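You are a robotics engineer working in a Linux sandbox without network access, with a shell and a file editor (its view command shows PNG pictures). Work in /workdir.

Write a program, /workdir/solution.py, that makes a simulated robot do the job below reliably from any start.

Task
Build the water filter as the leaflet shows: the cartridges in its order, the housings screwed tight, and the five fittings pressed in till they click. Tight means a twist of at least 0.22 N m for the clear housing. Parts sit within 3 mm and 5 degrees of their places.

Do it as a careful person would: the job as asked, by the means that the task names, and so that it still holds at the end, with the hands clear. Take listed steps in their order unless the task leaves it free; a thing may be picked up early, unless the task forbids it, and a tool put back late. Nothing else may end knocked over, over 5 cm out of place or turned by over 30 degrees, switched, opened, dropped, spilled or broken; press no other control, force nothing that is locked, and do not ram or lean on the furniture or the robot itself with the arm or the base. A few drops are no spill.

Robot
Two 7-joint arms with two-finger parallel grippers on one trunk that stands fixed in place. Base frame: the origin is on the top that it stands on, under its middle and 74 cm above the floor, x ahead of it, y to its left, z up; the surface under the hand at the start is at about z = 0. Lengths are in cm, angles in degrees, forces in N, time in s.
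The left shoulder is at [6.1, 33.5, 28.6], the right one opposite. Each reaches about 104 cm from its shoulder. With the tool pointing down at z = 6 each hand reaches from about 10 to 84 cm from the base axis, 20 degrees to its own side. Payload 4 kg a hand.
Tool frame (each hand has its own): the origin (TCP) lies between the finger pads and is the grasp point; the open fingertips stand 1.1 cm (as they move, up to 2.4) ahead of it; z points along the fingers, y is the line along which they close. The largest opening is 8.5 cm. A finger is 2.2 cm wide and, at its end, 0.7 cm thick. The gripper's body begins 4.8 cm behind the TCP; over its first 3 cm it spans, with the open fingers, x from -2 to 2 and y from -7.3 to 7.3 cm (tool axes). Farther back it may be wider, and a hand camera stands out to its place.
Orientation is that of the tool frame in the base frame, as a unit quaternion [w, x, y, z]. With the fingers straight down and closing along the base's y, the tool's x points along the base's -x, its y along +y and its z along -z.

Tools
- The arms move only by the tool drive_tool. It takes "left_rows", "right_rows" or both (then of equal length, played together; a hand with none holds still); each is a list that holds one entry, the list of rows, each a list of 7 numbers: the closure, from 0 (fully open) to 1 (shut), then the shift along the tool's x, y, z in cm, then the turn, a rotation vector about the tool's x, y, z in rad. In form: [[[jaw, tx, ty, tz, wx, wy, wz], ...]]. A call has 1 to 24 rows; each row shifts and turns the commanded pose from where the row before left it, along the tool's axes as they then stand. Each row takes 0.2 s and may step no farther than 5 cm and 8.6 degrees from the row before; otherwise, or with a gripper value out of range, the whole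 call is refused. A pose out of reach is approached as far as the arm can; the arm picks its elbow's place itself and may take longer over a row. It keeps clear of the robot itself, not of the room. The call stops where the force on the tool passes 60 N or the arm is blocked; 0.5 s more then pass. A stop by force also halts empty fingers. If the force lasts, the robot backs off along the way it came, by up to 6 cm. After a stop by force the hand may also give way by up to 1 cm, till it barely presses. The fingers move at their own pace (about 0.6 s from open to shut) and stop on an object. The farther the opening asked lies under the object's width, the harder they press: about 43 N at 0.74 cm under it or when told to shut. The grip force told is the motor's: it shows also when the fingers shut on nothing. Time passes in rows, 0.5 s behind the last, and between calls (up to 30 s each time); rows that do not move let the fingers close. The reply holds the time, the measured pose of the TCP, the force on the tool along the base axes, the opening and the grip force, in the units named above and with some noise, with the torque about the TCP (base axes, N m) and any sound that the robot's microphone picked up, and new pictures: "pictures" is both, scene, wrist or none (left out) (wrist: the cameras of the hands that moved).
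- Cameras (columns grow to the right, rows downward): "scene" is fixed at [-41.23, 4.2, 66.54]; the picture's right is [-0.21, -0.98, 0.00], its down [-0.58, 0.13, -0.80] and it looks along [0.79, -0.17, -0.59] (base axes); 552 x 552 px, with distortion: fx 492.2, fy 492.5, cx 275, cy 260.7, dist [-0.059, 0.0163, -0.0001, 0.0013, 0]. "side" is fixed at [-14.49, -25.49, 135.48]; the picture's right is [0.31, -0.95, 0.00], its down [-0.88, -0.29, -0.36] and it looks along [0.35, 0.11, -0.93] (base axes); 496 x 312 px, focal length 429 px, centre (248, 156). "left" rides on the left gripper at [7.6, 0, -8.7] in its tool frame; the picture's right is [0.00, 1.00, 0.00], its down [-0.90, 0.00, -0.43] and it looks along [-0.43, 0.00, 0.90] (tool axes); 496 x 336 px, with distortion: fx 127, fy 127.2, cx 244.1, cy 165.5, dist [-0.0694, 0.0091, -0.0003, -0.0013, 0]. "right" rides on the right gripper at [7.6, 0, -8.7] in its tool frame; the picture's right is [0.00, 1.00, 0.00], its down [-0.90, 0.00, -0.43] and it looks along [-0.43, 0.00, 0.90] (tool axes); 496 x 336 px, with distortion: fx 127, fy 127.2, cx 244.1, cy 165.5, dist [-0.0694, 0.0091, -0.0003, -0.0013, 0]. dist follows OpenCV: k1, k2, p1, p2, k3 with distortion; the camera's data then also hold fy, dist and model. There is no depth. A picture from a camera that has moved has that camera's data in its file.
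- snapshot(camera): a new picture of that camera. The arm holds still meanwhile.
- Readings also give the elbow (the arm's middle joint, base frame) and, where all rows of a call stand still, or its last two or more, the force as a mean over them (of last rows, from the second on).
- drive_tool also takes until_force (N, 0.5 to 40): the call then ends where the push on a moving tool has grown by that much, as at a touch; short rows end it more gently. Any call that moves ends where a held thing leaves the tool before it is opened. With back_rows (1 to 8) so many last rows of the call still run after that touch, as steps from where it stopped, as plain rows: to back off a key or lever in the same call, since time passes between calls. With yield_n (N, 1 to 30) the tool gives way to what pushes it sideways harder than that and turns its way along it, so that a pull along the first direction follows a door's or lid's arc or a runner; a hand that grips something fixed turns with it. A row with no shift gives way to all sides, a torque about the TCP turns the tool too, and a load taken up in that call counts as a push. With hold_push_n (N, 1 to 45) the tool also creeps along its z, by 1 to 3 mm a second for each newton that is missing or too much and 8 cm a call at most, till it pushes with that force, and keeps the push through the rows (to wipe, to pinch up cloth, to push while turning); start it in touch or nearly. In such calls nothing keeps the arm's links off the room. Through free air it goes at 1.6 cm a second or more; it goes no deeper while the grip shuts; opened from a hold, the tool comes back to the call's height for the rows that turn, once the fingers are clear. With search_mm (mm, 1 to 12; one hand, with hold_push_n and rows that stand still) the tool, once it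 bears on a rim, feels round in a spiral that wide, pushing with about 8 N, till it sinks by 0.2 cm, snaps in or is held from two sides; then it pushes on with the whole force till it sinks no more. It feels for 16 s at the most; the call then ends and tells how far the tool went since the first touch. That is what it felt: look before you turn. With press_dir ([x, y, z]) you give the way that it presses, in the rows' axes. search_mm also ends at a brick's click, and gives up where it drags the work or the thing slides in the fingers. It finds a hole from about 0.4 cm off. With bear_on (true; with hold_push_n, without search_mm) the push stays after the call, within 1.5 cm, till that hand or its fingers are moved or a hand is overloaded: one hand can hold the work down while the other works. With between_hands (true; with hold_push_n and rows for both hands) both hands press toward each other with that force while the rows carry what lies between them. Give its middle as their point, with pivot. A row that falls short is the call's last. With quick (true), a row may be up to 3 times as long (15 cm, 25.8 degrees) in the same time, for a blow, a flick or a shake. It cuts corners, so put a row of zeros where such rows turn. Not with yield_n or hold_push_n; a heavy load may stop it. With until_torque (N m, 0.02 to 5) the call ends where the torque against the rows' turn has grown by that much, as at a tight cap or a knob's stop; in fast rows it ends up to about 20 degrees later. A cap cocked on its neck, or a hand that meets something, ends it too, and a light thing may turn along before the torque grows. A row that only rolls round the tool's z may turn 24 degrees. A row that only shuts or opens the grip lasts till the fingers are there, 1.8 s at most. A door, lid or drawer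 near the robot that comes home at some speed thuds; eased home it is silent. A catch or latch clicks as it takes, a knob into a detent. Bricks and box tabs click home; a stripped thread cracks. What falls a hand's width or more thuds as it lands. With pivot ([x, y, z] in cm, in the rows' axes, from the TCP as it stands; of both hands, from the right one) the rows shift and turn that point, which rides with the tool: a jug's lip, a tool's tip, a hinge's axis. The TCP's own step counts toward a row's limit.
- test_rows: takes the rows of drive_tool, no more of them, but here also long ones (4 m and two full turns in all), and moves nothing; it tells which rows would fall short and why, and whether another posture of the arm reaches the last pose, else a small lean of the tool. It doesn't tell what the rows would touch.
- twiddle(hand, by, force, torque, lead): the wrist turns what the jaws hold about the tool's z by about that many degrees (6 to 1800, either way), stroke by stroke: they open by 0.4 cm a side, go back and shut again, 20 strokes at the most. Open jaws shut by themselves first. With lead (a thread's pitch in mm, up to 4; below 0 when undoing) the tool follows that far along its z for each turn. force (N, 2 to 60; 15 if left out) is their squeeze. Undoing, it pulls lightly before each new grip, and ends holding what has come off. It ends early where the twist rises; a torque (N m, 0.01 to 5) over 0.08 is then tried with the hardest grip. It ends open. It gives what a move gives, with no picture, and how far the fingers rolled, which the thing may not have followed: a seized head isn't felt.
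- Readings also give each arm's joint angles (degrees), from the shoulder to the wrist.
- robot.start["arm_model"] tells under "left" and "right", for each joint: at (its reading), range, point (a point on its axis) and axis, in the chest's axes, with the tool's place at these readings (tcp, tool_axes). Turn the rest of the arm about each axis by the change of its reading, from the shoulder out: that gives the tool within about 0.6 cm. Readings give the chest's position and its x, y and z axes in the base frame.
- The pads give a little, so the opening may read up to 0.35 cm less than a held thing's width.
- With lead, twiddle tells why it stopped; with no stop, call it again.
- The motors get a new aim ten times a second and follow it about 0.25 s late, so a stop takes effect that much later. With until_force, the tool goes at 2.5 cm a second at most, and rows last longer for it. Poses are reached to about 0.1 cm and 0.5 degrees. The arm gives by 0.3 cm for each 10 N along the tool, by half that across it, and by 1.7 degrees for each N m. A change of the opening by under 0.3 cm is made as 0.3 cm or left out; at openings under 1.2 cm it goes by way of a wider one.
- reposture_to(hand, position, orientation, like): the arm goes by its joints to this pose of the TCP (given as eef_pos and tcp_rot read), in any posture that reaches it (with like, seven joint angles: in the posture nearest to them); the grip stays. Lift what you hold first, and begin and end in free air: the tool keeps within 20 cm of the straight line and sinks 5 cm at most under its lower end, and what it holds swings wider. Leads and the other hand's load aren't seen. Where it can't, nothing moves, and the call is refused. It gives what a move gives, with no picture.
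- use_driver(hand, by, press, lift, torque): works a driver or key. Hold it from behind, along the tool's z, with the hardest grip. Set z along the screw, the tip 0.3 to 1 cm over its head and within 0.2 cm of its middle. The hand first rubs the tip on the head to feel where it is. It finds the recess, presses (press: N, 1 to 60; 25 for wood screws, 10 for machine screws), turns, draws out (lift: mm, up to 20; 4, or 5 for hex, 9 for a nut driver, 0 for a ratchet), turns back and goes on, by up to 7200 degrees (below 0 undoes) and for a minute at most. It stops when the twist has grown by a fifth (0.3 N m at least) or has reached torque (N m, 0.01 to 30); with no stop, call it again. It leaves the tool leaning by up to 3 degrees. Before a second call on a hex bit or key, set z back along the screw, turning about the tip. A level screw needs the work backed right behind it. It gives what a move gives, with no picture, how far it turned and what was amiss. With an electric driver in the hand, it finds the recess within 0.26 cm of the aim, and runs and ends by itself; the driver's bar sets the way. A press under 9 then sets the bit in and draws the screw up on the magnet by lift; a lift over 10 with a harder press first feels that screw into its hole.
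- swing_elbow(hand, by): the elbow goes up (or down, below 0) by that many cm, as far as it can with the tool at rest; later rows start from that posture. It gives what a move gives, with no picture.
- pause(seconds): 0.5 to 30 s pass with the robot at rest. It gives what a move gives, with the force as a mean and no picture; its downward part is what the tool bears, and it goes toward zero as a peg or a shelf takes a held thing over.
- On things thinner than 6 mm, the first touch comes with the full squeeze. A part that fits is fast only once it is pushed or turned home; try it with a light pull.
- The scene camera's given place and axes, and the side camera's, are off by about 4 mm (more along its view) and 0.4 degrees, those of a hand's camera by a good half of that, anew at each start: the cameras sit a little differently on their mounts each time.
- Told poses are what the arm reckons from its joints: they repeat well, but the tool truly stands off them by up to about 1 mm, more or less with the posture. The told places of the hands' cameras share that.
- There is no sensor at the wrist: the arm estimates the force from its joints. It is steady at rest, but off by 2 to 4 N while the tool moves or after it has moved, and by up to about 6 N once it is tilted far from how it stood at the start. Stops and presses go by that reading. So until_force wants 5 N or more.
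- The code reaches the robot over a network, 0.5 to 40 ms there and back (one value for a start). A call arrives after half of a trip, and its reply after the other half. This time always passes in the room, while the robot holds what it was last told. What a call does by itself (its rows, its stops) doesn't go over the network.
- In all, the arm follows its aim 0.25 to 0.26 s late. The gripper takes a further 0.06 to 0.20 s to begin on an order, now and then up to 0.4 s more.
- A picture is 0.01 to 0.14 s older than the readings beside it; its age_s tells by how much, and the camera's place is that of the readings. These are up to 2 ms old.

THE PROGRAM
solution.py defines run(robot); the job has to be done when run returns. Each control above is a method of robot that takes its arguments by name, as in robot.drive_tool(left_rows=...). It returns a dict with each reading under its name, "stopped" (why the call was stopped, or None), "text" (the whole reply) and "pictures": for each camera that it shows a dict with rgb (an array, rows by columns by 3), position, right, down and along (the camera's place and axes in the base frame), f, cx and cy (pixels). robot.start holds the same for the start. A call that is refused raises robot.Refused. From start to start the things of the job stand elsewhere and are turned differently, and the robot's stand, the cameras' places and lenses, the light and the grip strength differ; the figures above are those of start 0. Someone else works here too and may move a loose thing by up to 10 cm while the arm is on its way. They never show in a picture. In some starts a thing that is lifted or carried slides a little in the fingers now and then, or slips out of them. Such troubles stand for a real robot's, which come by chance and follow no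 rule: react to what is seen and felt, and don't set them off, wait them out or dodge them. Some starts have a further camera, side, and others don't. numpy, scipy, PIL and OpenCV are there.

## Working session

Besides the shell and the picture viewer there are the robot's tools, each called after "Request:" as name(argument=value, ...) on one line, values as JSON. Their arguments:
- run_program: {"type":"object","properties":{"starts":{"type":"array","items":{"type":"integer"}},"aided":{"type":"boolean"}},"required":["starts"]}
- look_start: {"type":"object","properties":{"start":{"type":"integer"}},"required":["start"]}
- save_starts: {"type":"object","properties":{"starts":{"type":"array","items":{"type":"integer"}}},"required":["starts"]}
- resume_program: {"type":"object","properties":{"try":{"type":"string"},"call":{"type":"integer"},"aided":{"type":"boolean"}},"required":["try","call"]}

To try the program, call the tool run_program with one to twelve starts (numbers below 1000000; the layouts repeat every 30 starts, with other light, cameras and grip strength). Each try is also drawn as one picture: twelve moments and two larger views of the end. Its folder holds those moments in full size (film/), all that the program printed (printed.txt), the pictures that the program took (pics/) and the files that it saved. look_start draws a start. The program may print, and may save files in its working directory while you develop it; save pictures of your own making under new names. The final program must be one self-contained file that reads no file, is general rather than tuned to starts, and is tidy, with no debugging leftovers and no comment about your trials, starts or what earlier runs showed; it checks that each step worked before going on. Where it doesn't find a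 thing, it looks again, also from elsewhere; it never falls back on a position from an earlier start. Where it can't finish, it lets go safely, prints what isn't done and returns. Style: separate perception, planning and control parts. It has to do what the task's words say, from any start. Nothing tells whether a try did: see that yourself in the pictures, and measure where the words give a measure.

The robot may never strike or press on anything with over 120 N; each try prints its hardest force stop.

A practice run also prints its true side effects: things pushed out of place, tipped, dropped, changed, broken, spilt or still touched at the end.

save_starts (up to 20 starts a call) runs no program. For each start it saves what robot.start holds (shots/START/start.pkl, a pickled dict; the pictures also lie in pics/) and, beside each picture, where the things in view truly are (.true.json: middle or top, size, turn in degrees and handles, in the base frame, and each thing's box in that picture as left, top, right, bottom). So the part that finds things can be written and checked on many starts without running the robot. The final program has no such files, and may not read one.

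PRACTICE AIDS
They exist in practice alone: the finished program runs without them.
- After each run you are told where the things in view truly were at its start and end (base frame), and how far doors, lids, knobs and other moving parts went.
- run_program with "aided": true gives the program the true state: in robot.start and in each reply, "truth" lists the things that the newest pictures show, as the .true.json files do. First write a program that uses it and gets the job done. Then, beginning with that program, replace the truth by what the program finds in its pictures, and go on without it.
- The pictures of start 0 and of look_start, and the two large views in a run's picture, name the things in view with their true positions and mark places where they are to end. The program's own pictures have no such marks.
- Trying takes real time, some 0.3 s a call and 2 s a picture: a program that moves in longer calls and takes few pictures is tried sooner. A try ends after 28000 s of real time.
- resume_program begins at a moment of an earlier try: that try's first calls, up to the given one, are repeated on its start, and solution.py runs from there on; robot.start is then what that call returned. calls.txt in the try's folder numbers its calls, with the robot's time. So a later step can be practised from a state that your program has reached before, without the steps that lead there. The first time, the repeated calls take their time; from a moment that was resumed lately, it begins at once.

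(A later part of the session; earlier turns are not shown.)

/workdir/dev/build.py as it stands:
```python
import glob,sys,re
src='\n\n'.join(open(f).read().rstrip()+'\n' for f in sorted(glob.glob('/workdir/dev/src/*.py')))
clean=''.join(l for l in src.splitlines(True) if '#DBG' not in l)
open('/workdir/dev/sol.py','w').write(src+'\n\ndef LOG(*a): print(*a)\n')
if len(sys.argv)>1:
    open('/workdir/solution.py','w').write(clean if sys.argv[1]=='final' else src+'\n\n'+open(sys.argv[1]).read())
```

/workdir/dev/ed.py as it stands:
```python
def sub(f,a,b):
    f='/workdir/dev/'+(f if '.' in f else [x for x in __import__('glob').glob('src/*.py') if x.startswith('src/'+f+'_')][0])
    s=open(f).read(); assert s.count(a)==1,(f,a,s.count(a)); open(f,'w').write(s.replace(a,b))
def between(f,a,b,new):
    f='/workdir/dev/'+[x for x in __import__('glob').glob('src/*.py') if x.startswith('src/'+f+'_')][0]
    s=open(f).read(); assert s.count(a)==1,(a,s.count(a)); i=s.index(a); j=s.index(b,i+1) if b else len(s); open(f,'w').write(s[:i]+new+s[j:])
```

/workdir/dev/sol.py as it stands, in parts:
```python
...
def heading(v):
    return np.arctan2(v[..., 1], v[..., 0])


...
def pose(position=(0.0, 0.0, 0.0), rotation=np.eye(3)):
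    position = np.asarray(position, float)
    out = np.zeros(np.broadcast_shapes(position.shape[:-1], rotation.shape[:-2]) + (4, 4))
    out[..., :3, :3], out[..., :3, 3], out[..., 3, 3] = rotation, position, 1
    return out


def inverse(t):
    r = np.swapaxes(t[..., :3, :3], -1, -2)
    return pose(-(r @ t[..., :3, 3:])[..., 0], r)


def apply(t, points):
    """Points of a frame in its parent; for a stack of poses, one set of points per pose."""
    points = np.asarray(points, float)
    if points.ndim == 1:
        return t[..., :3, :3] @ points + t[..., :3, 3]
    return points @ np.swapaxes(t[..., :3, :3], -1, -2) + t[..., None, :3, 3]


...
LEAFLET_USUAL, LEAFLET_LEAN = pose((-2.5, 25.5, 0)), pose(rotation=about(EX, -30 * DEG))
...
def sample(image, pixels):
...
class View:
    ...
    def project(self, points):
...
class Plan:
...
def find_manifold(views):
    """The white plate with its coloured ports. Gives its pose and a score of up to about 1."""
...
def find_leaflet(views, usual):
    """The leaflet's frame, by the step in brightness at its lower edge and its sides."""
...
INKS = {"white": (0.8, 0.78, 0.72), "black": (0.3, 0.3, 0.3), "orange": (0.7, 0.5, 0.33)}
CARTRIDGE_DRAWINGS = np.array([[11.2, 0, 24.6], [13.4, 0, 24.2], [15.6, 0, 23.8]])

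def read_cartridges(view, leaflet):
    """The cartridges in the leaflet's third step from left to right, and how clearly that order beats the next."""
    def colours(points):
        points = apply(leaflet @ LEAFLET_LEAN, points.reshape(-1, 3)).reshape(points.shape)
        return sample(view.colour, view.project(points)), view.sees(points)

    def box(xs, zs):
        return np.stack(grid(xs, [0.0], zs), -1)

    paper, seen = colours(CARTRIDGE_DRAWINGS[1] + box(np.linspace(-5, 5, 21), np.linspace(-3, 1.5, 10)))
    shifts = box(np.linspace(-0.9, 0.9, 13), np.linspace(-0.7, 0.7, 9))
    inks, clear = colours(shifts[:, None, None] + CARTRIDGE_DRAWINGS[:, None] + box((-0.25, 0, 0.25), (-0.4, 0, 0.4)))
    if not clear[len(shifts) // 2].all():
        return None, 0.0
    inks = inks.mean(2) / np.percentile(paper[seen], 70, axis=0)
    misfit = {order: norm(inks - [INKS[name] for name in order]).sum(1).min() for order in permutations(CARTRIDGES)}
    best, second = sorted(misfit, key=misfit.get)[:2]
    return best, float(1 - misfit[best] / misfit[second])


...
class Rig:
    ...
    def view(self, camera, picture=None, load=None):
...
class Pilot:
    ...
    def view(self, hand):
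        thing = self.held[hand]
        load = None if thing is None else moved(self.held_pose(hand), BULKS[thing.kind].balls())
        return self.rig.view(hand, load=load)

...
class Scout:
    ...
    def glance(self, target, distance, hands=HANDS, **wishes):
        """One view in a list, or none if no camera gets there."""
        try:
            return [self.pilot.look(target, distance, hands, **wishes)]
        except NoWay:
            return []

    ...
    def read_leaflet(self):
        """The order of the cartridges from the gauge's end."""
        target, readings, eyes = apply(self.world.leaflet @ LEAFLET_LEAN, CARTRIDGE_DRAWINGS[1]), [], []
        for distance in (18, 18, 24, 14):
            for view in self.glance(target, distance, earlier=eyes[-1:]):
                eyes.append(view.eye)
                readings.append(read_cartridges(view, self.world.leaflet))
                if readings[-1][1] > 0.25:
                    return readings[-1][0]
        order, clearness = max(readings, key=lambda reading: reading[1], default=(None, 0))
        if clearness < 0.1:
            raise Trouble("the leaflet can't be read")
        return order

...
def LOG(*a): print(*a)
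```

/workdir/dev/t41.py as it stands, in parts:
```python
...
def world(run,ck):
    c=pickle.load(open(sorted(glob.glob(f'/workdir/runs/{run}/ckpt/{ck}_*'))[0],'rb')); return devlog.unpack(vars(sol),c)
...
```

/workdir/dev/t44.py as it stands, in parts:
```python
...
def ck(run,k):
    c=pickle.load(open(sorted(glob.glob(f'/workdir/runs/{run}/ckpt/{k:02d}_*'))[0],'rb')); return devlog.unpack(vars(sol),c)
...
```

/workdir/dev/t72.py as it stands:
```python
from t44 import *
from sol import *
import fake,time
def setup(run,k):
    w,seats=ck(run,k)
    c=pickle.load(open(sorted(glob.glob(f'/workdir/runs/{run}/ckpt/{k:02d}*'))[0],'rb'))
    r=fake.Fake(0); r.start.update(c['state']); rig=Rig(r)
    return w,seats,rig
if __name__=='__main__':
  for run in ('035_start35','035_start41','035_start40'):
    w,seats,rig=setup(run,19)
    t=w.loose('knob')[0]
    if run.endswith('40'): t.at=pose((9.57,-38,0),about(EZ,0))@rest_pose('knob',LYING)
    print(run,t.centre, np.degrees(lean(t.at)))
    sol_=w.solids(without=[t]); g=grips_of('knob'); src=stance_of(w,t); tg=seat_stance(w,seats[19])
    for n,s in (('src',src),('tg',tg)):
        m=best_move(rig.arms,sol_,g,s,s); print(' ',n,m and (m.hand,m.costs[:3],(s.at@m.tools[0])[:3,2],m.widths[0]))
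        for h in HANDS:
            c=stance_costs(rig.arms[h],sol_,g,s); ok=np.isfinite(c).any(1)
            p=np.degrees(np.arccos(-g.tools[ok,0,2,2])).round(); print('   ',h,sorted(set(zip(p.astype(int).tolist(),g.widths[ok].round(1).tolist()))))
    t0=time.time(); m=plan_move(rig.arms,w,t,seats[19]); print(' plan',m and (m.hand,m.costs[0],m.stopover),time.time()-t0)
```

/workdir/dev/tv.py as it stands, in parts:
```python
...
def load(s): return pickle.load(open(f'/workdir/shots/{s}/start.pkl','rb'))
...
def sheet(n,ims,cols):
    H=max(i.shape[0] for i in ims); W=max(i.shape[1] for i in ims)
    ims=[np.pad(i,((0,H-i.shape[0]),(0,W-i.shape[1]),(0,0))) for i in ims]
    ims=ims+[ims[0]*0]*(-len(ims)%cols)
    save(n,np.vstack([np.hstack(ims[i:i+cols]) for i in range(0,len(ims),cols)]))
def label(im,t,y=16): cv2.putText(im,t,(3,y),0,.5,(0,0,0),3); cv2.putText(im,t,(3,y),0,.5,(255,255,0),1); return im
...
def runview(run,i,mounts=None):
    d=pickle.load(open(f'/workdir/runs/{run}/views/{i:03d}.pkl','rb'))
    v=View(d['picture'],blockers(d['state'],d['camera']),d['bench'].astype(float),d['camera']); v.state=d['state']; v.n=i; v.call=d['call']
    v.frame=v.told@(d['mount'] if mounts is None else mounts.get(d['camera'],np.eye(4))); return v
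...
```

```bash
cd /workdir/dev; grep -n "def looking_poses" -A30 src/*.py | cut -d- -f3-; cat t44.py | head -40; grep -n "class View" -A75 src/d_perception.py; grep -n "def best_views" -A10 src/d_perception.py
```

```text
src/e_motion.py:245:def looking_poses(solids, target, distance, earlier=(), yaw=None):
    """Tool poses whose camera has the target in view, and how poor each view is."""
    tilts = np.concatenate([np.zeros((1, 3))] + [size * DEG * direction(np.arange(6) * np.pi / 3) for size in (22, 42)])
    yaws, tilt, side, far = grid(np.arange(12) * np.pi / 6, np.arange(len(tilts)), (-0.42, 0, 0.42), (1.0, 1.45))
    rotation = tool_rotation(yaws, tilts[tilt])
    ray = (rotation @ unit(np.stack([np.full_like(side, -0.2), side, np.ones_like(side)], -1))[..., None])[..., 0]
    eye = target - distance * far[:, None] * ray
    cost = 2 * norm(tilts[tilt]) + 5 * (far - 1) + 12 * np.maximum(np.arccos(-ray[:, 2]) - 40 * DEG, 0)
    for other in earlier:
        apart = np.arccos(np.clip(ray @ unit(target - other), -1, 1))
        cost += 10 * np.maximum(42 * DEG - apart, 0)
    if yaw is not None:
        cost += 8 * np.abs(wrap(yaws - yaw))
    sight = target - np.linspace(2.5, distance, 9)[:, None] * ray[:, None]
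    room = gaps(solids, np.concatenate([sight, np.zeros(sight.shape[:2] + (1,))], -1), bench=False).min(1)
    return pose(eye - rotation @ CAMERA_AT, rotation), cost + 3 * np.maximum(1.5 - room, 0) + 8 * (room < 0)


def resting_poses(arm):
    """High poses round the arm's shoulder, on its own side, where it can wait."""
    angle, size, yaw = grid(np.array([-25, 0, 25, 50, 80, 110, 135]) * DEG * np.sign(arm.shoulder[1]), np.arange(5),
                            np.arange(4) * np.pi / 2)
    radius, z, tilt = np.array([(34, 17, 0), (40, 24, 0), (48, 22, 0), (46, 36, 0), (57, 54, 35)])[size].T
    tcp = arm.shoulder * [1, 1, 0] + radius[:, None] * direction(angle) + z[:, None] * EZ
    return pose(tcp, tool_rotation(yaw + angle, tilt[:, None] * DEG * direction(angle - np.pi / 2)))
from tv import *
import devlog,sys
def ck(run,k):
    c=pickle.load(open(sorted(glob.glob(f'/workdir/runs/{run}/ckpt/{k:02d}_*'))[0],'rb')); return devlog.unpack(vars(sol),c)
if __name__=='__main__':
    # run ckpt kind views...
    run=sys.argv[1]; w,seats=ck(run,int(sys.argv[2])); t=[t for t in w.things if t.kind==sys.argv[3]][0]
    print(np.degrees(w.spin_of(t)))
    sheet('a',[label(crop(runview(run,int(i)),t.shape,t.at,330,1.4),i) for i in sys.argv[4:]],4)
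18:class View:
19-    """A picture with its camera, its colours measured against the bench and the robot masked out."""
20-
21-    def __init__(self, picture, blockers, bench, camera=None):
22-        self.camera = camera
23-        axes = np.array([picture["right"], picture["down"], picture["along"]]).T
24-        self.told = self.frame = pose(picture["position"], Rotation.from_matrix(axes).as_matrix())
25-        self.focal = np.array([picture["f"], picture.get("fy", picture["f"])])
26-        self.centre = np.array([picture["cx"], picture["cy"]]) - 0.5
27-        self.dist = np.array(picture.get("dist", np.zeros(5)), float)
28-        rgb = picture["rgb"].astype(np.float32)
29-        self.size = np.array(rgb.shape[1::-1])
30-        self.depth = self._depth_of(blockers)
31-        grey = sample(rgb, self.project(bench)[self.sees(bench)])
32-        self.colour = rgb / np.maximum(np.median(grey if len(grey) > 30 else rgb.reshape(-1, 3), 0), 20)
33-        self.features = {}
34-
35-    @property
36-    def eye(self):
37-        return self.frame[:3, 3]
38-
39-    def project(self, points):
40-        local = (points - self.eye) @ self.frame[:3, :3]
41-        z = np.maximum(local[..., 2], 0.25 * norm(local[..., :2]) + 1e-6)
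42-        x, y = local[..., 0] / z, local[..., 1] / z
43-        k1, k2, p1, p2, k3 = self.dist
44-        r2 = x * x + y * y
45-        held = np.minimum(r2, 1.6 * dot(self.size / self.focal, self.size / self.focal) / 4)
46-        gain = 1 + held * (k1 + held * (k2 + held * k3))
47-        return np.stack([x * gain + 2 * p1 * x * y + p2 * (r2 + 2 * x * x),
48-                         y * gain + p1 * (r2 + 2 * y * y) + 2 * p2 * x * y], -1) * self.focal + self.centre
49-
50-    def rays(self, pixels):
51-        flat = cv2.undistortPointsIter(((pixels - self.centre) / self.focal).reshape(-1, 1, 2), np.eye(3),
52-                                       self.dist, None, None, (cv2.TERM_CRITERIA_COUNT, 15, 0))[:, 0]
53-        return unit(np.c_[flat, np.ones(len(flat))]) @ self.frame[:3, :3].T
54-
55-    def _depth_of(self, blockers):
56-        width, height = (self.size + 2) // 3
57-        rows, columns = grid(np.arange(height) * 3.0 + 1, np.arange(width) * 3.0 + 1)
58-        rays = self.rays(np.c_[columns, rows]).astype(np.float32)
59-        depth = np.full(len(rays), 999, np.float32)
60-        for *centre, radius in blockers:
61-            line = np.array(centre) - self.eye
62-            if norm(line) > radius + 0.3:
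63-                hit = rays @ unit(line).astype(np.float32) > np.sqrt(1 - (radius / norm(line)) ** 2)
64-                depth[hit] = np.minimum(depth[hit], norm(line))
65-        return cv2.erode(depth.reshape(height, width), np.ones((3, 3), np.uint8))
66-
67-    def sees(self, points, pixels=None):
68-        pixels = self.project(points) if pixels is None else pixels
69-        inside = ((pixels > 2) & (pixels < self.size - 3)).all(-1)
70-        cell = (np.clip(pixels, 0, self.size - 1) / 3).astype(int)
71-        return inside & (norm(points - self.eye) < self.depth[cell[..., 1], cell[..., 0]])
72-
73-    def scale(self, points):
74-        """Pixels to the cm at these points."""
75-        return self.focal[0] / np.maximum(norm(points - self.eye), 1)
76-
77-    def feature(self, name):
78-        """A map of how much each pixel looks like one thing: 0 to 1, or -1 to 1 for light against dark."""
79-        if name not in self.features:
80-            self.features[name] = np.rint(self._feature(name) * 100).astype(np.int8)
81-        return self.features[name] * np.float32(0.01)
82-
83-    def _feature(self, name):
84-        r, g, b = np.moveaxis(self.colour, -1, 0)
85-        light = (r + g + b) / 3
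86-        soft = light + 0.25
87-        if name == "red":
88-            return ramp(np.minimum(r - 2 * g + b, r - b) / soft, 0.12, 0.5)
89-        if name == "needle":
90-            return ramp((r - (g + b) / 2) / soft, -0.1, 0.5)
91-        if name == "green":
92-            return ramp((g - np.maximum(r, b)) / soft, 0.05, 0.25)
93-        if name == "blue":
339:def best_views(views, point, count):
340-    """The views that show a point best: large, from above and not at the picture's edge."""
341-    merit = []
342-    for view in views:
343-        ray = unit(point - view.eye)
344-        merit.append(view.scale(point) * view.sees(point + np.array([EX, -EX, EY, -EY, 2 * EZ])).mean() ** 2
345-                     * abs(ray[2]) * ramp(ray @ view.frame[:3, 2], 0.4, 0.8))
346-    return [views[i] for i in np.argsort(merit)[::-1][:count] if merit[i] > 0.3 * max(merit)]
347-
348-
349-def likeness(shape, at, views):
```

```bash
cd /workdir/dev; cat tv.py | head -60; cat > t90.py <<'P'
from t72 import *
import re,os
def first_views(run):
    log=open(f'/workdir/runs/{run}/log.txt').read().split('SEAT 0')[0]
    return [int(x) for x in re.findall(r' view (\d+) ',log)]
def rect(view,leaflet,x0=4,x1=22,z0=18,z1=30,s=16):
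    xs,zs=np.meshgrid(np.arange(x0,x1,1/s),np.arange(z1,z0,-1/s))
    p=apply(leaflet@LEAFLET_LEAN,np.stack([xs,0*xs,zs],-1).reshape(-1,3))
    im=sample(view.colour,view.project(p)).reshape(xs.shape+(3,))
    im=np.clip(im/np.percentile(im,90)*230,0,255).astype(np.uint8).copy()
    for x,_,z in CARTRIDGE_DRAWINGS: cv2.circle(im,(int((x-x0)*s),int((z1-z)*s)),3,(0,255,0),-1)
    return im
if __name__=='__main__':
    run='039_start63'; vs=[runview(run,i) for i in range(24)]
    at,_=find_manifold(vs[:4]); usual=at@LEAFLET_USUAL
    lf=find_leaflet(vs[4:20],usual); print((inverse(usual)@lf)[:3,3],np.degrees(heading((inverse(usual)@lf)[:3,0])))
    for v in vs[20:]: print(read_cartridges(v,lf), apply(inverse(lf@LEAFLET_LEAN),v.eye))
    tiles=[label(rect(v,lf),str(i)) for i,v in enumerate(vs[20:])]
    for run in ['039_start60','039_start61','039_start62','039_start64','039_start65','039_start66','039_start67','039_start68']:
        w,_=ck(run,0); v=runview(run,first_views(run)[-1]); print(run,read_cartridges(v,w.leaflet),apply(inverse(w.leaflet@LEAFLET_LEAN),v.eye),(inverse(w.manifold@LEAFLET_USUAL)@w.leaflet)[:2,3]); tiles.append(label(rect(v,w.leaflet),run))
    sheet('a',tiles,4)
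P
python3 t90.py
```

```text
import pickle,numpy as np,cv2,time,json,glob
import sol
from sol import *
np.set_printoptions(precision=2,suppress=True,linewidth=200)
def load(s): return pickle.load(open(f'/workdir/shots/{s}/start.pkl','rb'))
D0=load(0)
ARMS={h:Arm(D0['arm_model'][h],np.array(D0['chest position'])) for h in HANDS}
BENCH0=np.c_[box_points((0,-50),(56,50),2.),np.zeros(28*50)]
def toolpose(d,h):
    q=d[h+'_tcp_rot']; return pose(d[h+'_eef_pos'],Rotation.from_quat([*q[1:],q[0]]).as_matrix())
def blockers(d,cam):
    out=[MAST_FOOT,MAST_POLE]
    for h in HANDS:
        q=np.radians(d[h+'_joint angles']); w=min(8.5,d[h+'_gripper_width'])
        hb=hand_balls(w) if h!=cam else np.concatenate([finger_balls(w),PALM])
        out+=[ARMS[h].column,ARMS[h].link_balls(q),moved(toolpose(d,h),hb)]
    return np.concatenate(out)
def startviews(s):
    d=load(s); return {c:View(p,blockers(d,c),BENCH0,c) for c,p in d['pictures'].items()}
def capview(n,cam):
    d=pickle.load(open(f'/workdir/cap/{n}.pkl','rb')); return View(d,blockers(d,cam),BENCH0,cam)
def show(v,k=1,gain=120):
    return np.ascontiguousarray(cv2.resize(np.clip(v.colour*gain,0,255).astype(np.uint8),None,fx=k,fy=k,interpolation=cv2.INTER_CUBIC))
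def masked(v,k=1):
    im=show(v,k); m=cv2.resize((v.depth<900).astype(np.uint8),None,fx=3*k,fy=3*k,interpolation=cv2.INTER_NEAREST)[:im.shape[0],:im.shape[1]]>0
    im[m]=im[m]*0.6+np.array([0,90,0]); return im
def draw(im,v,shape,at,k=1,col=(255,255,0),o=(0,0)):
    p=apply(at,shape.edges(apply(inverse(at),v.eye),0.25)[0])
    for q in (v.project(p[v.sees(p)])-o+.5)*k-.5: cv2.circle(im,(int(round(q[0])),int(round(q[1]))),0 if k<4 else 1,col,-1)
    return im
def crop(v,shape,at,size=400,pad=1.3,extra=()):
    px=v.project(apply(at,shape.hull)); c=(px.max(0)+px.min(0))/2; r=min(np.ptp(px,axis=0).max()/2*pad+3,200); k=size/(2*r); o=c-r
    im=cv2.warpAffine(np.clip(v.colour*120,0,255).astype(np.uint8),np.array([[k,0,(-o[0]+.5)*k-.5],[0,k,(-o[1]+.5)*k-.5]]),(size,size),flags=cv2.INTER_CUBIC)
    for a,col in extra: draw(im,v,shape,a,k,col,o)
    return draw(im,v,shape,at,k,o=o)
def save(n,im): cv2.imwrite(f'/workdir/v/{n}.png',im[:,:,::-1])
def sheet(n,ims,cols):
    H=max(i.shape[0] for i in ims); W=max(i.shape[1] for i in ims)
    ims=[np.pad(i,((0,H-i.shape[0]),(0,W-i.shape[1]),(0,0))) for i in ims]
    ims=ims+[ims[0]*0]*(-len(ims)%cols)
    save(n,np.vstack([np.hstack(ims[i:i+cols]) for i in range(0,len(ims),cols)]))
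def label(im,t,y=16): cv2.putText(im,t,(3,y),0,.5,(0,0,0),3); cv2.putText(im,t,(3,y),0,.5,(255,255,0),1); return im
def truth(s):
    th={}
    for f in glob.glob(f'/workdir/shots/{s%30}/pics/*.true.json'):
        for t in json.load(open(f))['things']: th[(t['name'],tuple(t['centre']))]=t
    return list(th.values())
def mounted(n,cam,mount):
    v=capview(n,cam); v.frame=v.told@mount; return v
def around(v,c,r,size=460):
    px=v.project(np.array(c,float)); rr=r*v.scale(np.array(c,float)); k=size/(2*rr); o=px-rr
    return cv2.warpAffine(np.clip(v.colour*120,0,255).astype(np.uint8),np.array([[k,0,(-o[0]+.5)*k-.5],[0,k,(-o[1]+.5)*k-.5]]),(size,size),flags=cv2.INTER_CUBIC)
def runview(run,i,mounts=None):
    d=pickle.load(open(f'/workdir/runs/{run}/views/{i:03d}.pkl','rb'))
    v=View(d['picture'],blockers(d['state'],d['camera']),d['bench'].astype(float),d['camera']); v.state=d['state']; v.n=i; v.call=d['call']
    v.frame=v.told@(d['mount'] if mounts is None else mounts.get(d['camera'],np.eye(4))); return v
def runviews(run): return [runview(run,i) for i in range(len(glob.glob(f'/workdir/runs/{run}/views/*.pkl')))]
def ortho(views,at,z=0,low=(-62,-38),high=(62,48),cell=.2):
    xs,ys=np.meshgrid(np.arange(low[0],high[0],cell),np.arange(high[1],low[1],-cell)); P=apply(at,np.stack([xs,ys,xs*0+z],-1).reshape(-1,3))
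    tot=0;W=0
[2.7 0.4 0. ] -5.93416146313411e-18
(('white', 'black', 'orange'), 0.4065955994234417) [ 10.27 -13.84  35.19]
(('white', 'black', 'orange'), 0.31908549655578666) [ 22.28 -12.62  33.53]
(('white', 'black', 'orange'), 0.43043233419628657) [  9.4  -18.39  38.89]
(('white', 'black', 'orange'), 0.11107740826505086) [21.35 -6.94 33.62]
039_start60 (('white', 'black', 'orange'), 0.4229784733669749) [ 18.56 -14.93  32.66] [-4.42  0.17]
039_start61 (('white', 'black', 'orange'), 0.3956530524174777) [ 12.25 -14.82  35.1 ] [ 3.33 -1.91]
039_start62 (('white', 'black', 'orange'), 0.323907588437619) [  9.18 -21.25  35.16] [3.54 1.94]
039_start64 (('white', 'black', 'orange'), 0.41098911325914) [ 13.21 -17.51  30.31] [-2.34  1.16]
039_start65 (('white', 'black', 'orange'), 0.46679672750162426) [ 16.65 -15.32  31.85] [-2.99  0.51]
039_start66 (('white', 'black', 'orange'), 0.4685887691497175) [ 12.17 -14.77  34.51] [1.23 1.48]
039_start67 (('white', 'black', 'orange'), 0.2700462398850646) [ 19.31 -19.48  36.73] [ 1.79 -0.09]
039_start68 (('white', 'black', 'orange'), 0.4616413136929839) [ 16.14 -13.84  34.38] [ 0.88 -1.66]
```

View /workdir/v/a.png

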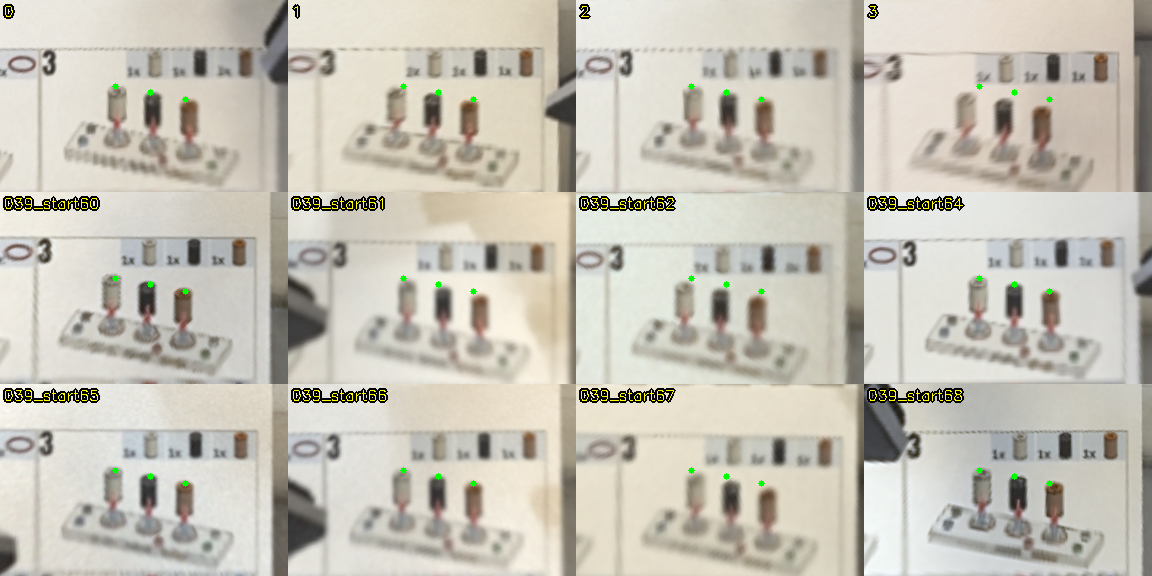

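```bash
cd /workdir/dev; PYTHONPATH=. python3 - <<'P'
from ed import *
sub('d',"[[11.2, 0, 24.6], [13.4, 0, 24.2], [15.6, 0, 23.8]]","[[11.0, 0, 23.4], [13.2, 0, 23.0], [15.4, 0, 22.6]]")
sub('d',"shifts = box(np.linspace(-0.9, 0.9, 13), np.linspace(-0.7, 0.7, 9))","shifts = box(np.linspace(-1.3, 1.3, 19), np.linspace(-1.2, 1.2, 13))")
sub('i',"""            for view in self.glance(target, distance, earlier=eyes[-1:]):
                eyes.append(view.eye)
                readings.append(read_cartridges(view, self.world.leaflet))
                if readings[-1][1] > 0.25:
                    return readings[-1][0]
""","""            for view in self.glance(target, distance, earlier=eyes[-1:]):
                eyes.append(view.eye)
                readings.append(read_cartridges(view, self.world.leaflet))
                LOG(f"    leaflet {readings[-1]}")  #DBG
                if readings[-1][1] > 0.3:
                    return readings[-1][0]
""")
P
python3 build.py; cat > t91.py <<'P'
from t90 import *
rng=np.random.default_rng(0); out=[]
for run in sorted(glob.glob('/workdir/runs/03[3-69]_*')):
    run=os.path.basename(run)
    try: w,_=ck(run,0); v=runview(run,first_views(run)[-1])
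    except Exception: continue
    r=[read_cartridges(v,w.leaflet)]+[read_cartridges(v,w.leaflet@pose((*rng.normal(0,.45,2),0))) for _ in range(12)]
    ok=[x[0]==('white','black','orange') for x in r]; c=np.array([x[1] for x in r])
    out.append(c[0]); 
    if not all(ok) or c.min()<.25: print(run,c.round(2),[x[0] for x,o in zip(r,ok) if not o])
print(len(out),np.sort(out))
run='039_start63'; vs=[runview(run,i) for i in range(24)]
at,_=find_manifold(vs[:4]); usual=at@LEAFLET_USUAL
for k in (4,12):
  for d in ((0,0,0),(.3,.2,0),(-.4,.5,0),(.5,-.5,0)):
    lf=find_leaflet(vs[k:20],usual@pose(d)); print((inverse(usual)@lf)[:2,3],np.degrees(heading((inverse(usual)@lf)[:3,0])).round(1),[round(read_cartridges(v,lf)[1],2) for v in vs[20:]])
P
python3 t91.py
```

```text
033_start44 [0. 0. 0. 0. 0. 0. 0. 0. 0. 0. 0. 0. 0.] [None, None, None, None, None, None, None, None, None, None, None, None, None]
034_start44 [0. 0. 0. 0. 0. 0. 0. 0. 0. 0. 0. 0. 0.] [None, None, None, None, None, None, None, None, None, None, None, None, None]
035_start30 [0.1  0.48 0.45 0.24 0.28 0.21 0.29 0.14 0.46 0.11 0.34 0.5  0.23] [('white', 'orange', 'black'), ('orange', 'black', 'white'), ('white', 'orange', 'black'), ('white', 'orange', 'black'), ('white', 'orange', 'black'), ('white', 'orange', 'black'), ('orange', 'black', 'white'), ('orange', 'black', 'white'), ('white', 'orange', 'black')]
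035_start33 [0.53 0.37 0.64 0.54 0.58 0.62 0.52 0.36 0.09 0.37 0.69 0.4  0.39] [('black', 'orange', 'white'), ('black', 'orange', 'white'), ('black', 'orange', 'white')]
035_start37 [0.51 0.51 0.22 0.53 0.25 0.04 0.53 0.52 0.51 0.43 0.43 0.16 0.32] [('white', 'orange', 'black'), ('orange', 'black', 'white'), ('white', 'orange', 'black')]
035_start39 [0.54 0.5  0.49 0.46 0.38 0.5  0.44 0.55 0.41 0.53 0.52 0.   0.52] []
036_start51 [0.57 0.55 0.   0.41 0.55 0.12 0.2  0.   0.19 0.26 0.61 0.54 0.28] [('orange', 'white', 'black'), ('black', 'orange', 'white'), ('orange', 'white', 'black'), ('black', 'orange', 'white'), ('black', 'orange', 'white'), ('black', 'orange', 'white')]
036_start53 [0.53 0.54 0.53 0.66 0.48 0.55 0.54 0.62 0.34 0.59 0.58 0.57 0.27] [('white', 'orange', 'black')]
37 [0.   0.   0.1  0.46 0.47 0.49 0.5  0.51 0.51 0.53 0.53 0.53 0.53 0.54 0.54 0.55 0.56 0.56 0.57 0.57 0.58 0.59 0.59 0.59 0.59 0.6  0.6  0.6  0.61 0.61 0.61 0.61 0.62 0.63 0.64 0.64 0.65]
[2.7 0.4] -0.0 [0.65, 0.59, 0.59, 0.6]
[2.6 0.5] -0.0 [0.65, 0.6, 0.57, 0.6]
[2.6 0.5] -0.0 [0.65, 0.6, 0.57, 0.6]
[2.8 0.5] -0.0 [0.62, 0.59, 0.6, 0.6]
[2.7 0.4] -0.0 [0.65, 0.59, 0.59, 0.6]
[2.9 0.5] -0.0 [0.65, 0.6, 0.58, 0.54]
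[2.9 0.5] -0.0 [0.65, 0.6, 0.58, 0.54]
[2.8 0.5] -0.0 [0.62, 0.59, 0.6, 0.6]
```

```bash
cd /workdir/dev; ./lg 039_start64 560 800 s | cut -c1-150 | grep -v "^in hand\|press push\|hop " | head -150
```

```text
#560 l n5 {uf7.0} t770 p[28.38,20.79,16.01] F[-0.3,-0.2,2.3] w3.31 !r5 touch; the commanded pose now lies on the row's line,as far along as the tool g
down [-0.04 0.05 4.07] force [-0.3 -0.2 2.3] tips 13.65
#561 twidd l n0 {'by': 1200,'force': 25,'torque': 0.15,'lead': 3} t844 p[28.41,20.78,15.2] F[-0.1,0.1,-1.0] w4.88 fingers rolled: 891.0 | strokes: 7 |
twists [0.3 0.37 0.33 0.32 0.35 0.68] idle 0.58 force [-6.8 0.6 23.6]
#578 l n7 {uf7.0} t858 p[28.49,20.75,15.02] F[-0.1,-0.7,1.6] w4.17 !r5 touch; the commanded pose now lies on the row's line,as far along as the tool g
housing tight True foot 3.35
SEAT 13 the housing of socket 2 call 582 t 862 cpu 56
locate housing score 0.53 newest 0.48 lean 90 at [28.51 -18.12 2.8 ] moved [-0.04 0.25 0. ]
leaning 0.47 lean 90
locate housing score 0.47 newest 0.37 lean 90 at [28.51 -18.12 2.8 ] moved [0. -0. 0.]
take housing left cost 14.4 pitch 60 width 5.66 open 7.9 via [38.34 54.9 0. ]
grasp width 5.69 of 5.66 error [0.07 0.07 -0.03] force [1.7 0.3 0.2] grip 46.4
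remedy raise_elbow left
locate housing score 0.44 newest 0.40 lean 0 at [38.41 54.91 5.51] moved [0. 0.01 0. ]
leaning 0.44 lean 1
locate housing score 0.47 newest 0.49 lean 0 at [38.44 54.93 5.51] moved [0.03 0.02 0. ]
take housing left cost 1.8 pitch 0 width 3.4 open 5.6 via None
grasp width 3.31 of 3.40 error [0.02 -0.01 0. ] force [0.3 -0.3 1.9] grip 47.0
collar 0.38 bare 0.47
inspect collar score 0.38 off [0.05 0.04 -0. ] lean 0.0
remedy raise_elbow left
lined up [-0.02 0.01 12.05] lean 0.2
entered False [0.08 0.02 10.77] force [-0.3 -0.4 0.8]
#623 l n5 {uf7.0} t931 p[28.47,11.94,16.37] F[-0.6,0.9,0.3] w3.31 !r5 touch; the commanded pose now lies on the row's line,as far along as the tool go
#624 l n3 {uf7.0} t932 p[28.5,11.93,16.36] F[0.2,-0.7,0.7] w3.31 !r3 touch; the commanded pose now lies on the row's line,as far along as the tool got
down [0.13 -0. 4.32] force [0.2 -0.7 0.7] tips 13.97
#626 twidd l n0 {'by': 1200,'force': 25,'torque': 0.15,'lead': 3} t1039 p[28.3,11.93,15.77] F[0.9,0.0,0.2] w4.84 fingers rolled: 193.0 | strokes: 4 | 
twists [0.35 0.32 0.37 0.12 0.28 0.38 0.19 0.16 0.15 0.26 0.29 0.18] idle 0.57 force [-0.7 1.1 8.6]
twists [0.63 0.67] idle -0.01 force [-4. 3.1 28.4]
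#660 l n13 {uf7.0} t1069 p[28.31,11.88,15.04] F[0.3,0.3,1.5] w4.17 !r11 touch; the commanded pose now lies on the row's line,as far along as the tool 
housing tight True foot 3.36
SEAT 14 the housing of socket 3 call 664 t 1073 cpu 60
locate housing score 0.50 newest 0.45 lean 90 at [7.71 -17.5 2.8 ] moved [0.21 0.29 0. ]
leaning 0.49 lean 91
locate housing score 0.47 newest 0.40 lean 90 at [7.72 -17.49 2.8 ] moved [0.01 0.01 0. ]
take housing left cost 15.7 pitch 60 width 5.66 open 7.9 via [38.34 54.9 0. ]
grasp width 5.73 of 5.66 error [0.02 -0.05 0. ] force [1.7 0. 0.5] grip 47.0
remedy raise_elbow left
locate housing score 0.46 newest 0.42 lean 0 at [38.26 54.62 5.5 ] moved [-0.04 -0.3 0. ]
leaning 0.47 lean 1
locate housing score 0.45 newest 0.40 lean 0 at [38.28 54.65 5.5 ] moved [0.02 0.03 0. ]
take housing left cost 1.7 pitch 0 width 3.4 open 5.6 via None
grasp width 3.28 of 3.40 error [-0.02 -0.04 -0.01] force [0.5 -0.1 -0.4] grip 46.3
collar 0.12 bare 0.19
inspect collar score 0.12 off [0.04 0.21 -0. ] lean 0.0
collar 0.13 bare 0.18
inspect collar score 0.13 off [0.02 0.24 0. ] lean 0.0
remedy raise_elbow left
collar 0.12 bare 0.15
inspect collar score 0.12 off [0. 0.16 -0. ] lean 0.0
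confirm 0.12 against 0.44 apart 1.07 at [-0.09 -0.93 -0.02] lean 3
PRINT the housing of socket 3: the collar isn't on its seat
SEAT 11 the collar of socket 3 call 711 t 1149 cpu 66
remedy raise_elbow left
locate collar score 0.44 newest 0.40 lean 3 at [27.49 3.23 10.58] moved [0.05 0.04 0. ]
leaning 0.37 lean 15
locate collar score 0.42 newest 0.42 lean 3 at [27.49 3.18 10.5 ] moved [0. -0.05 -0.08]
take collar left cost 4.7 pitch 0 width 3.04 open 5.2 via None
grasp width 3.12 of 3.04 error [-0.02 -0.01 -0.04] force [0.5 0.6 -0.3] grip 46.6
mouth support 0.35 off axis [-0.02 -0.62] singles [0.03 0.03]0.51 [-0.13 -0.07]0.59 [0. 0.]0.00
lined up [0.01 -0.02 11.98] lean 0.2
entered False [0.03 -0.03 10.82] force [1.2 0.1 0.7]
#733 l n5 {uf7.0} t1173 p[27.97,3.07,12.84] F[-0.4,0.0,1.8] w3.12 !r5 touch; the commanded pose now lies on the row's line,as far along as the tool go
down [-0.12 -0.04 10.02] force [-0.4 0. 1.8] tips 10.46
collar 0.17 bare 0.20
inspect collar score 0.17 off [-0.11 -0.08 0. ] lean 0.0
collar 0.15 bare 0.16
inspect collar score 0.15 off [-0.17 0.11 -0. ] lean 0.0
collar 0.14 bare 0.15
inspect collar score 0.14 off [-0.11 0.17 0. ] lean 0.0
confirm 0.14 against 0.36 apart 0.99 at [0.22 -0.54 -0.08] lean 19
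PRINT the collar of socket 3: the collar isn't on its seat
remedy raise_elbow left
locate collar score 0.08 newest 0.08 lean 0 at [35.82 24.69 0.6 ] moved [-1.94 2.1 -0.91]
leaning 0.06 lean 0
locate collar score 0.07 newest 0.06 lean 0 at [35.85 24.58 0.6 ] moved [-1.91 1.99 -0.91]
leaning 0.09 lean 19
locate collar score 0.06 newest 0.11 lean 0 at [34.56 22.4 0.6 ] moved [-3.19 -0.18 -0.91]
PRINT the collar of socket 3: the part is no longer where it was
locate collar score 0.10 newest 0.10 lean 0 at [22.36 19.5 0.6 ] moved [0.1 -2.42 -3.71]
leaning 0.06 lean 2
locate collar score 0.05 newest 0.03 lean 0 at [22.9 24.36 0.6 ] moved [0.64 2.44 -3.71]
leaning 0.05 lean 100
locate collar score 0.05 newest 0.05 lean 90 at [21.93 22.12 4.31] moved [-0.33 0.2 0. ]
tumble collar 0.32 at [24.68 26.15 6.35] lean 101
remedy raise_elbow right
PRINT the collar of socket 3: the part is no longer where it was
locate collar score 0.79 newest 0.71 lean 90 at [55.2 31.48 1.51] moved [0.07 -0.18 -0. ]
leaning 0.36 lean 91
locate collar score 0.50 newest 0.17 lean 90 at [55.19 31.47 1.51] moved [-0. -0.01 0. ]
take collar left cost 30.3 pitch 105 width 3.04 open 5.2 via [48.57 -3.16 1.51]
```

```bash
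cd /workdir/dev; ./lg 039_start64 540 760 m | grep "manifold\|view\|SEAT\|twidd\|twists\|PRINT" | cut -c1-170 | head -90; grep -n "^def fit" -A62 src/d_perception.py; grep -n "^def find_manifold" -A40 src/d_perception.py
```

```text
#540 view 115 left
#543 view 116 left
#550 view 117 left
#552 view 118 left
manifold support 0.54 moved [0.01 0.22] 0.10
manifold support 0.54 moved [0. 0.] 0.01
#554 view 119 left
manifold support 0.56 moved [0.11 0. ] -0.04
manifold support 0.53 moved [-0.09 -0.01] 0.03
#561 twidd l n0 {'by': 1200,'force': 25,'torque': 0.15,'lead': 3} t844 p[28.41,20.78,15.2] F[-0.1,0.1,-1.0] w4.88 fingers rolled: 891.0 | strokes: 7 | stopped: the twist 
twists [0.3 0.37 0.33 0.32 0.35 0.68] idle 0.58 force [-6.8 0.6 23.6]
SEAT 13 the housing of socket 2 call 582 t 862 cpu 56
#584 view 120 left
#586 view 121 left
#595 view 122 left
#603 view 123 left
#605 view 124 left
#612 view 125 left
#614 view 126 left
manifold support 0.51 moved [-0.06 -0.01] 0.01
manifold support 0.51 moved [0. 0.] 0.00
#617 view 127 left
manifold support 0.49 moved [0.06 -0.02] 0.00
manifold support 0.50 moved [-0.06 0.02] 0.01
#625 twidd l n0 {'by': 1200,'force': 25,'torque': 0.15,'lead': 3} t1001 p[28.44,11.94,15.94] F[0.0,0.7,0.9] w4.84 fingers rolled: 1020.0 | strokes: 6
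#626 twidd l n0 {'by': 1200,'force': 25,'torque': 0.15,'lead': 3} t1039 p[28.3,11.93,15.77] F[0.9,0.0,0.2] w4.84 fingers rolled: 193.0 | strokes: 4 | stopped: the twist a
twists [0.35 0.32 0.37 0.12 0.28 0.38 0.19 0.16 0.15 0.26 0.29 0.18] idle 0.57 force [-0.7 1.1 8.6]
twists [0.63 0.67] idle -0.01 force [-4. 3.1 28.4]
SEAT 14 the housing of socket 3 call 664 t 1073 cpu 60
#666 view 128 left
#669 view 129 left
#678 view 130 left
#686 view 131 left
#688 view 132 left
#695 view 133 left
#697 view 134 left
manifold support 0.21 moved [0.13 -0.14] -0.11
manifold support 0.21 moved [0. -0.] -0.11
#699 view 135 left
manifold support 0.21 moved [0. -0.01] 0.31
#702 view 136 left
manifold support 0.21 moved [-0.02 -0. ] 0.11
PRINT the housing of socket 3: the collar isn't on its seat
#705 view 137 left
SEAT 11 the collar of socket 3 call 711 t 1149 cpu 66
#714 view 138 left
#716 view 139 left
#723 view 140 left
#725 view 141 left
manifold support 0.20 moved [-0.03 0.04] -0.77
#727 view 142 left
manifold support 0.23 moved [0.04 -0. ] -0.93
manifold support 0.21 moved [-0.03 -0. ] -0.54
#737 view 143 left
manifold support 0.22 moved [-0.01 0.04] 1.27
#739 view 144 left
manifold support 0.20 moved [-0.02 -0.02] 0.12
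#741 view 145 left
manifold support 0.19 moved [0. 0.] -0.23
#743 view 146 left
#745 view 147 left
manifold support 0.21 moved [-0.07 -0.07] -3.06
PRINT the collar of socket 3: the collar isn't on its seat
#748 view 148 left
#750 view 149 left
#752 view 150 left
#754 view 151 left
#756 view 152 left
manifold support 0.41 moved [0.19 0.1 ] -2.77
PRINT the collar of socket 3: the part is no longer where it was
168:def fit(shape, at, views, slack, axes=np.eye(3), pivot=None, reaches=(4, 3, 2, 1.5)):
169-    """Moves a shape until its edges lie on those of the pictures. Gives the pose and the share of edges met."""
170-    frame = pose(apply(at, shape.hull.mean(0)) if pivot is None else pivot, axes)
171-    spent, support = np.zeros(6), 0.0
172-    for reach in reaches:
173-        points, gradients, offsets, strengths = (
174-            np.concatenate(x) for x in zip(*(measure_edges(shape, at, view, reach) for view in views)))
175-        if len(points) < 8:
176-            return at, 0.0
177-        rows = motion_rows(points, gradients, frame)
178-        step = robust_step(rows, offsets, strengths, np.maximum(slack, 1e-4), spent, reach)
179-        motion = nudge(frame, step)
180-        at, frame, spent = motion @ at, pose(apply(motion, frame[:3, 3]), axes), spent + step
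181-        support = float(np.mean(strengths * np.exp(-((offsets - rows @ step) / 0.8) ** 2)))
182-    return at, support
183-
184-
185-def calibrate(shape, at, views, mounts):
186-    """Finds the manifold's pose and how each hand camera sits on its mount, from views all round it."""
187-    names = list(mounts)
188-    slack = np.r_[[5, 5, 0.03, 1e-4, 1e-4, 1], np.tile([0.25, 0.25, 0.5] + [0.005] * 3, len(names))]
189-    spent = np.zeros(len(slack))
190-    for reach in (4, 3, 2, 1.5, 1.5):
191-        blocks = []
192-        for view in views:
193-            view.frame = view.told @ mounts[view.camera]
194-            points, gradients, offsets, strengths = measure_edges(shape, at, view, reach)
195-            rows = np.zeros((len(points), len(slack)))
196-            first = 6 + 6 * names.index(view.camera)
197-            rows[:, :6] = motion_rows(points, gradients, at)
198-            rows[:, first:first + 6] = -motion_rows(points, gradients, view.frame)
199-            blocks.append((rows, offsets, 0.3 * strengths))
200-        step = robust_step(*(np.concatenate(x) for x in zip(*blocks)), slack, spent, reach)
201-        spent += step
202-        at = nudge(at, step[:6]) @ at
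203-        for name, part in zip(names, step[6:].reshape(-1, 6)):
204-            mounts[name] = mounts[name] @ nudge(np.eye(4), part)
205-    for view in views:
206-        view.frame = view.told @ mounts[view.camera]
207-    return at
208-
209-
210-class Plan:
211-    """The pictures laid flat over a patch of the bench, height by height."""
212-
213-    def __init__(self, views, low, high, cell):
214-        self.views, self.low, self.cell = views, np.array(low, float), cell
215-        xs, ys = (np.arange(a, b, cell) for a, b in zip(low, high))
216-        self.points = np.stack(np.meshgrid(xs, ys, [0.0], indexing="ij"), -1)[:, :, 0].astype(np.float32)
217-        self.maps, self.layers = {}, {}
218-
219-    def _maps(self, z):
220-        if z not in self.maps:
221-            points = self.points + np.float32(z * EZ)
222-            self.maps[z] = []
223-            for view in self.views:
224-                pixels = view.project(points)
225-                line = points - view.eye
226-                weight = view.sees(points, pixels) * ramp(unit(line) @ view.frame[:3, 2], 0.3, 0.7)
227-                weight *= (view.scale(points) * line[..., 2] / norm(line)) ** 2
228-                self.maps[z].append((cv2.convertMaps(np.clip(pixels, -9, 9999).astype(np.float32), None,
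229-                                                     cv2.CV_16SC2), weight.astype(np.float16)))
230-        return self.maps[z]
289:def find_manifold(views):
290-    """The white plate with its coloured ports. Gives its pose and a score of up to about 1."""
291-    plan = Plan(views, (-15, -75), (85, 75), 0.8)
292-    spot = box_points((-0.8, -0.8), (0.8, 0.8), 0.8)
293-    template = [patch("white", PLATE_TOP, box_points(PLATE_LOW, PLATE_HIGH, 0.8), 0.8),
294-                patch("white", PLATE_TOP, frame_points(PLATE_LOW, PLATE_HIGH, 3, 0.8), -0.8)]
295-    template += [patch(PORT_LOOKS[name], 3.0, spot + PORTS[name], 0.2) for name in ("plug", "knob", "connector")]
296-    scores, angles = plan.best(template, np.arange(0, 360, 3) * DEG)
297-    cell = np.unravel_index(scores.argmax(), scores.shape)
298-    at = pose(plan.points[cell], about(EZ, angles[cell]))
299-    at, _ = fit(MANIFOLD, at, views, [2, 2, 0, 0, 0, 0.05], reaches=(4, 3, 2))
300-    return at, float(scores[cell])
301-
302-
303-# For each part: the feature that shows it, and the looks that count for and against that feature.
304-MARKS = {"tube": "blue", "seal": "red", "white": "white", "black": "black", "orange": "warm", "collar": "relief",
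305-         "housing": "blue", "plug": "red", "gauge": "dial", "connector": "blue", "knob": "green", "tap": "relief"}
306-LIKENESS = {"red": "red", "green": "green", "blue": "blue", "sky": "blue", "orange": "warm", "white": "white",
307-            "black": "black", "chrome": "shine", "steel": "shine"}
308-
309-
310-@lru_cache(None)
311-def part_template(kind, rest, floor):
312-    """What a resting part looks like from above: its marks, layer by layer, and the bare ring round it."""
313-    shape, at, mark = SHAPES[kind], shifted(rest_pose(kind, rest), floor * EZ), MARKS[kind]
314-    hull, back = apply(at, shape.hull), inverse(at)
315-    cells = box_points(hull.min(0) - 2, hull.max(0) + 2, 0.25)
316-    eye = apply(back, 900 * EZ)
317-    looks, depth = shape.cast(eye, unit(apply(back, np.c_[cells, np.zeros(len(cells))]) - eye))
318-    covered, top = looks > 0, 900 - np.minimum(depth, 900)
319-    sign = np.ones(len(cells))
320-    sign[(looks == LOOK["black"]) & (mark == "dial")] = -1
321-    ring = kind == "collar" and rest == UPRIGHT
322-    if ring:
323-        hole = norm(cells) < shape.bore[0]
324-        covered, top[hole], sign[hole] = covered | hole, floor + 1.0, -3
325-    levels = np.array([0.5, 1.2, 2.0, 3.2, 5.0, 7.0, 9.5])
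326-    shares = (1.0, 0.6, 0.3) if rest == UPRIGHT and kind in ("tube", "black", "orange") else (1.0,)
327-    template = []
328-    for share in shares:
329-        layer = levels[np.abs(top[:, None] * share - 0.2 - levels).argmin(1)]
```

```bash
cd /workdir/dev; cat > t92.py <<'P'
from t90 import *
tiles=[]
for run in ['035_start30','035_start33','035_start37','036_start51','036_start53','035_start39']:
    w,_=ck(run,0); v=runview(run,first_views(run)[-1]); print(run,apply(inverse(w.leaflet@LEAFLET_LEAN),v.eye),(inverse(w.manifold@LEAFLET_USUAL)@w.leaflet)[:2,3],np.degrees(heading((inverse(w.manifold)@w.leaflet)[:3,0]))); tiles.append(label(rect(v,w.leaflet),run))
run='039_start63'; m={}
for i in range(12,20):
    d=pickle.load(open(f'/workdir/runs/{run}/views/{i:03d}.pkl','rb')); m[d['camera']]=d['mount']
vs=[runview(run,i,m) for i in range(24)]
at,_=find_manifold([runview(run,i) for i in range(4)]); usual=at@LEAFLET_USUAL
for d in ((0,0,0),(.3,.2,0),(-.4,.5,0),(.5,-.5,0),(0,.3,0),(0,-.3,0)):
    lf=find_leaflet(vs[4:20],usual@pose(d)); print((inverse(usual)@lf)[:2,3],np.degrees(heading((inverse(usual)@lf)[:3,0])).round(1),[round(read_cartridges(v,lf)[1],2) for v in vs[20:]])
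    tiles.append(label(rect(vs[20],lf),str(d)))
sheet('a',tiles,4)
P
python3 t92.py
```

```text
035_start30 [ 6.25 -8.46 32.2 ] [-4.64  0.49] 1.9996182437060637
035_start33 [21.64 -8.98 31.02] [3.16 0.83] -0.31945583413404294
035_start37 [  7.57 -10.78  30.84] [1.97 0.12] -0.8718050548182521
036_start51 [21.03 -7.53 33.15] [-0.55  0.63] 2.686451805961381
036_start53 [ 10.41 -14.43  34.63] [-3.67  0.53] -3.414375889975853
035_start39 [ 14.72 -16.55  31.26] [0.1  0.52] 0.3319061381149395
[3.  0.7] 0.6 [0.61, 0.57, 0.59, 0.55]
[2.9 0.5] -0.0 [0.65, 0.6, 0.58, 0.54]
[2.9 0.5] -0.0 [0.65, 0.6, 0.58, 0.54]
[2.8 0.5] -0.0 [0.62, 0.59, 0.6, 0.6]
[3.  0.6] 0.6 [0.59, 0.59, 0.58, 0.54]
[3.  0.7] 0.6 [0.61, 0.57, 0.59, 0.55]
```

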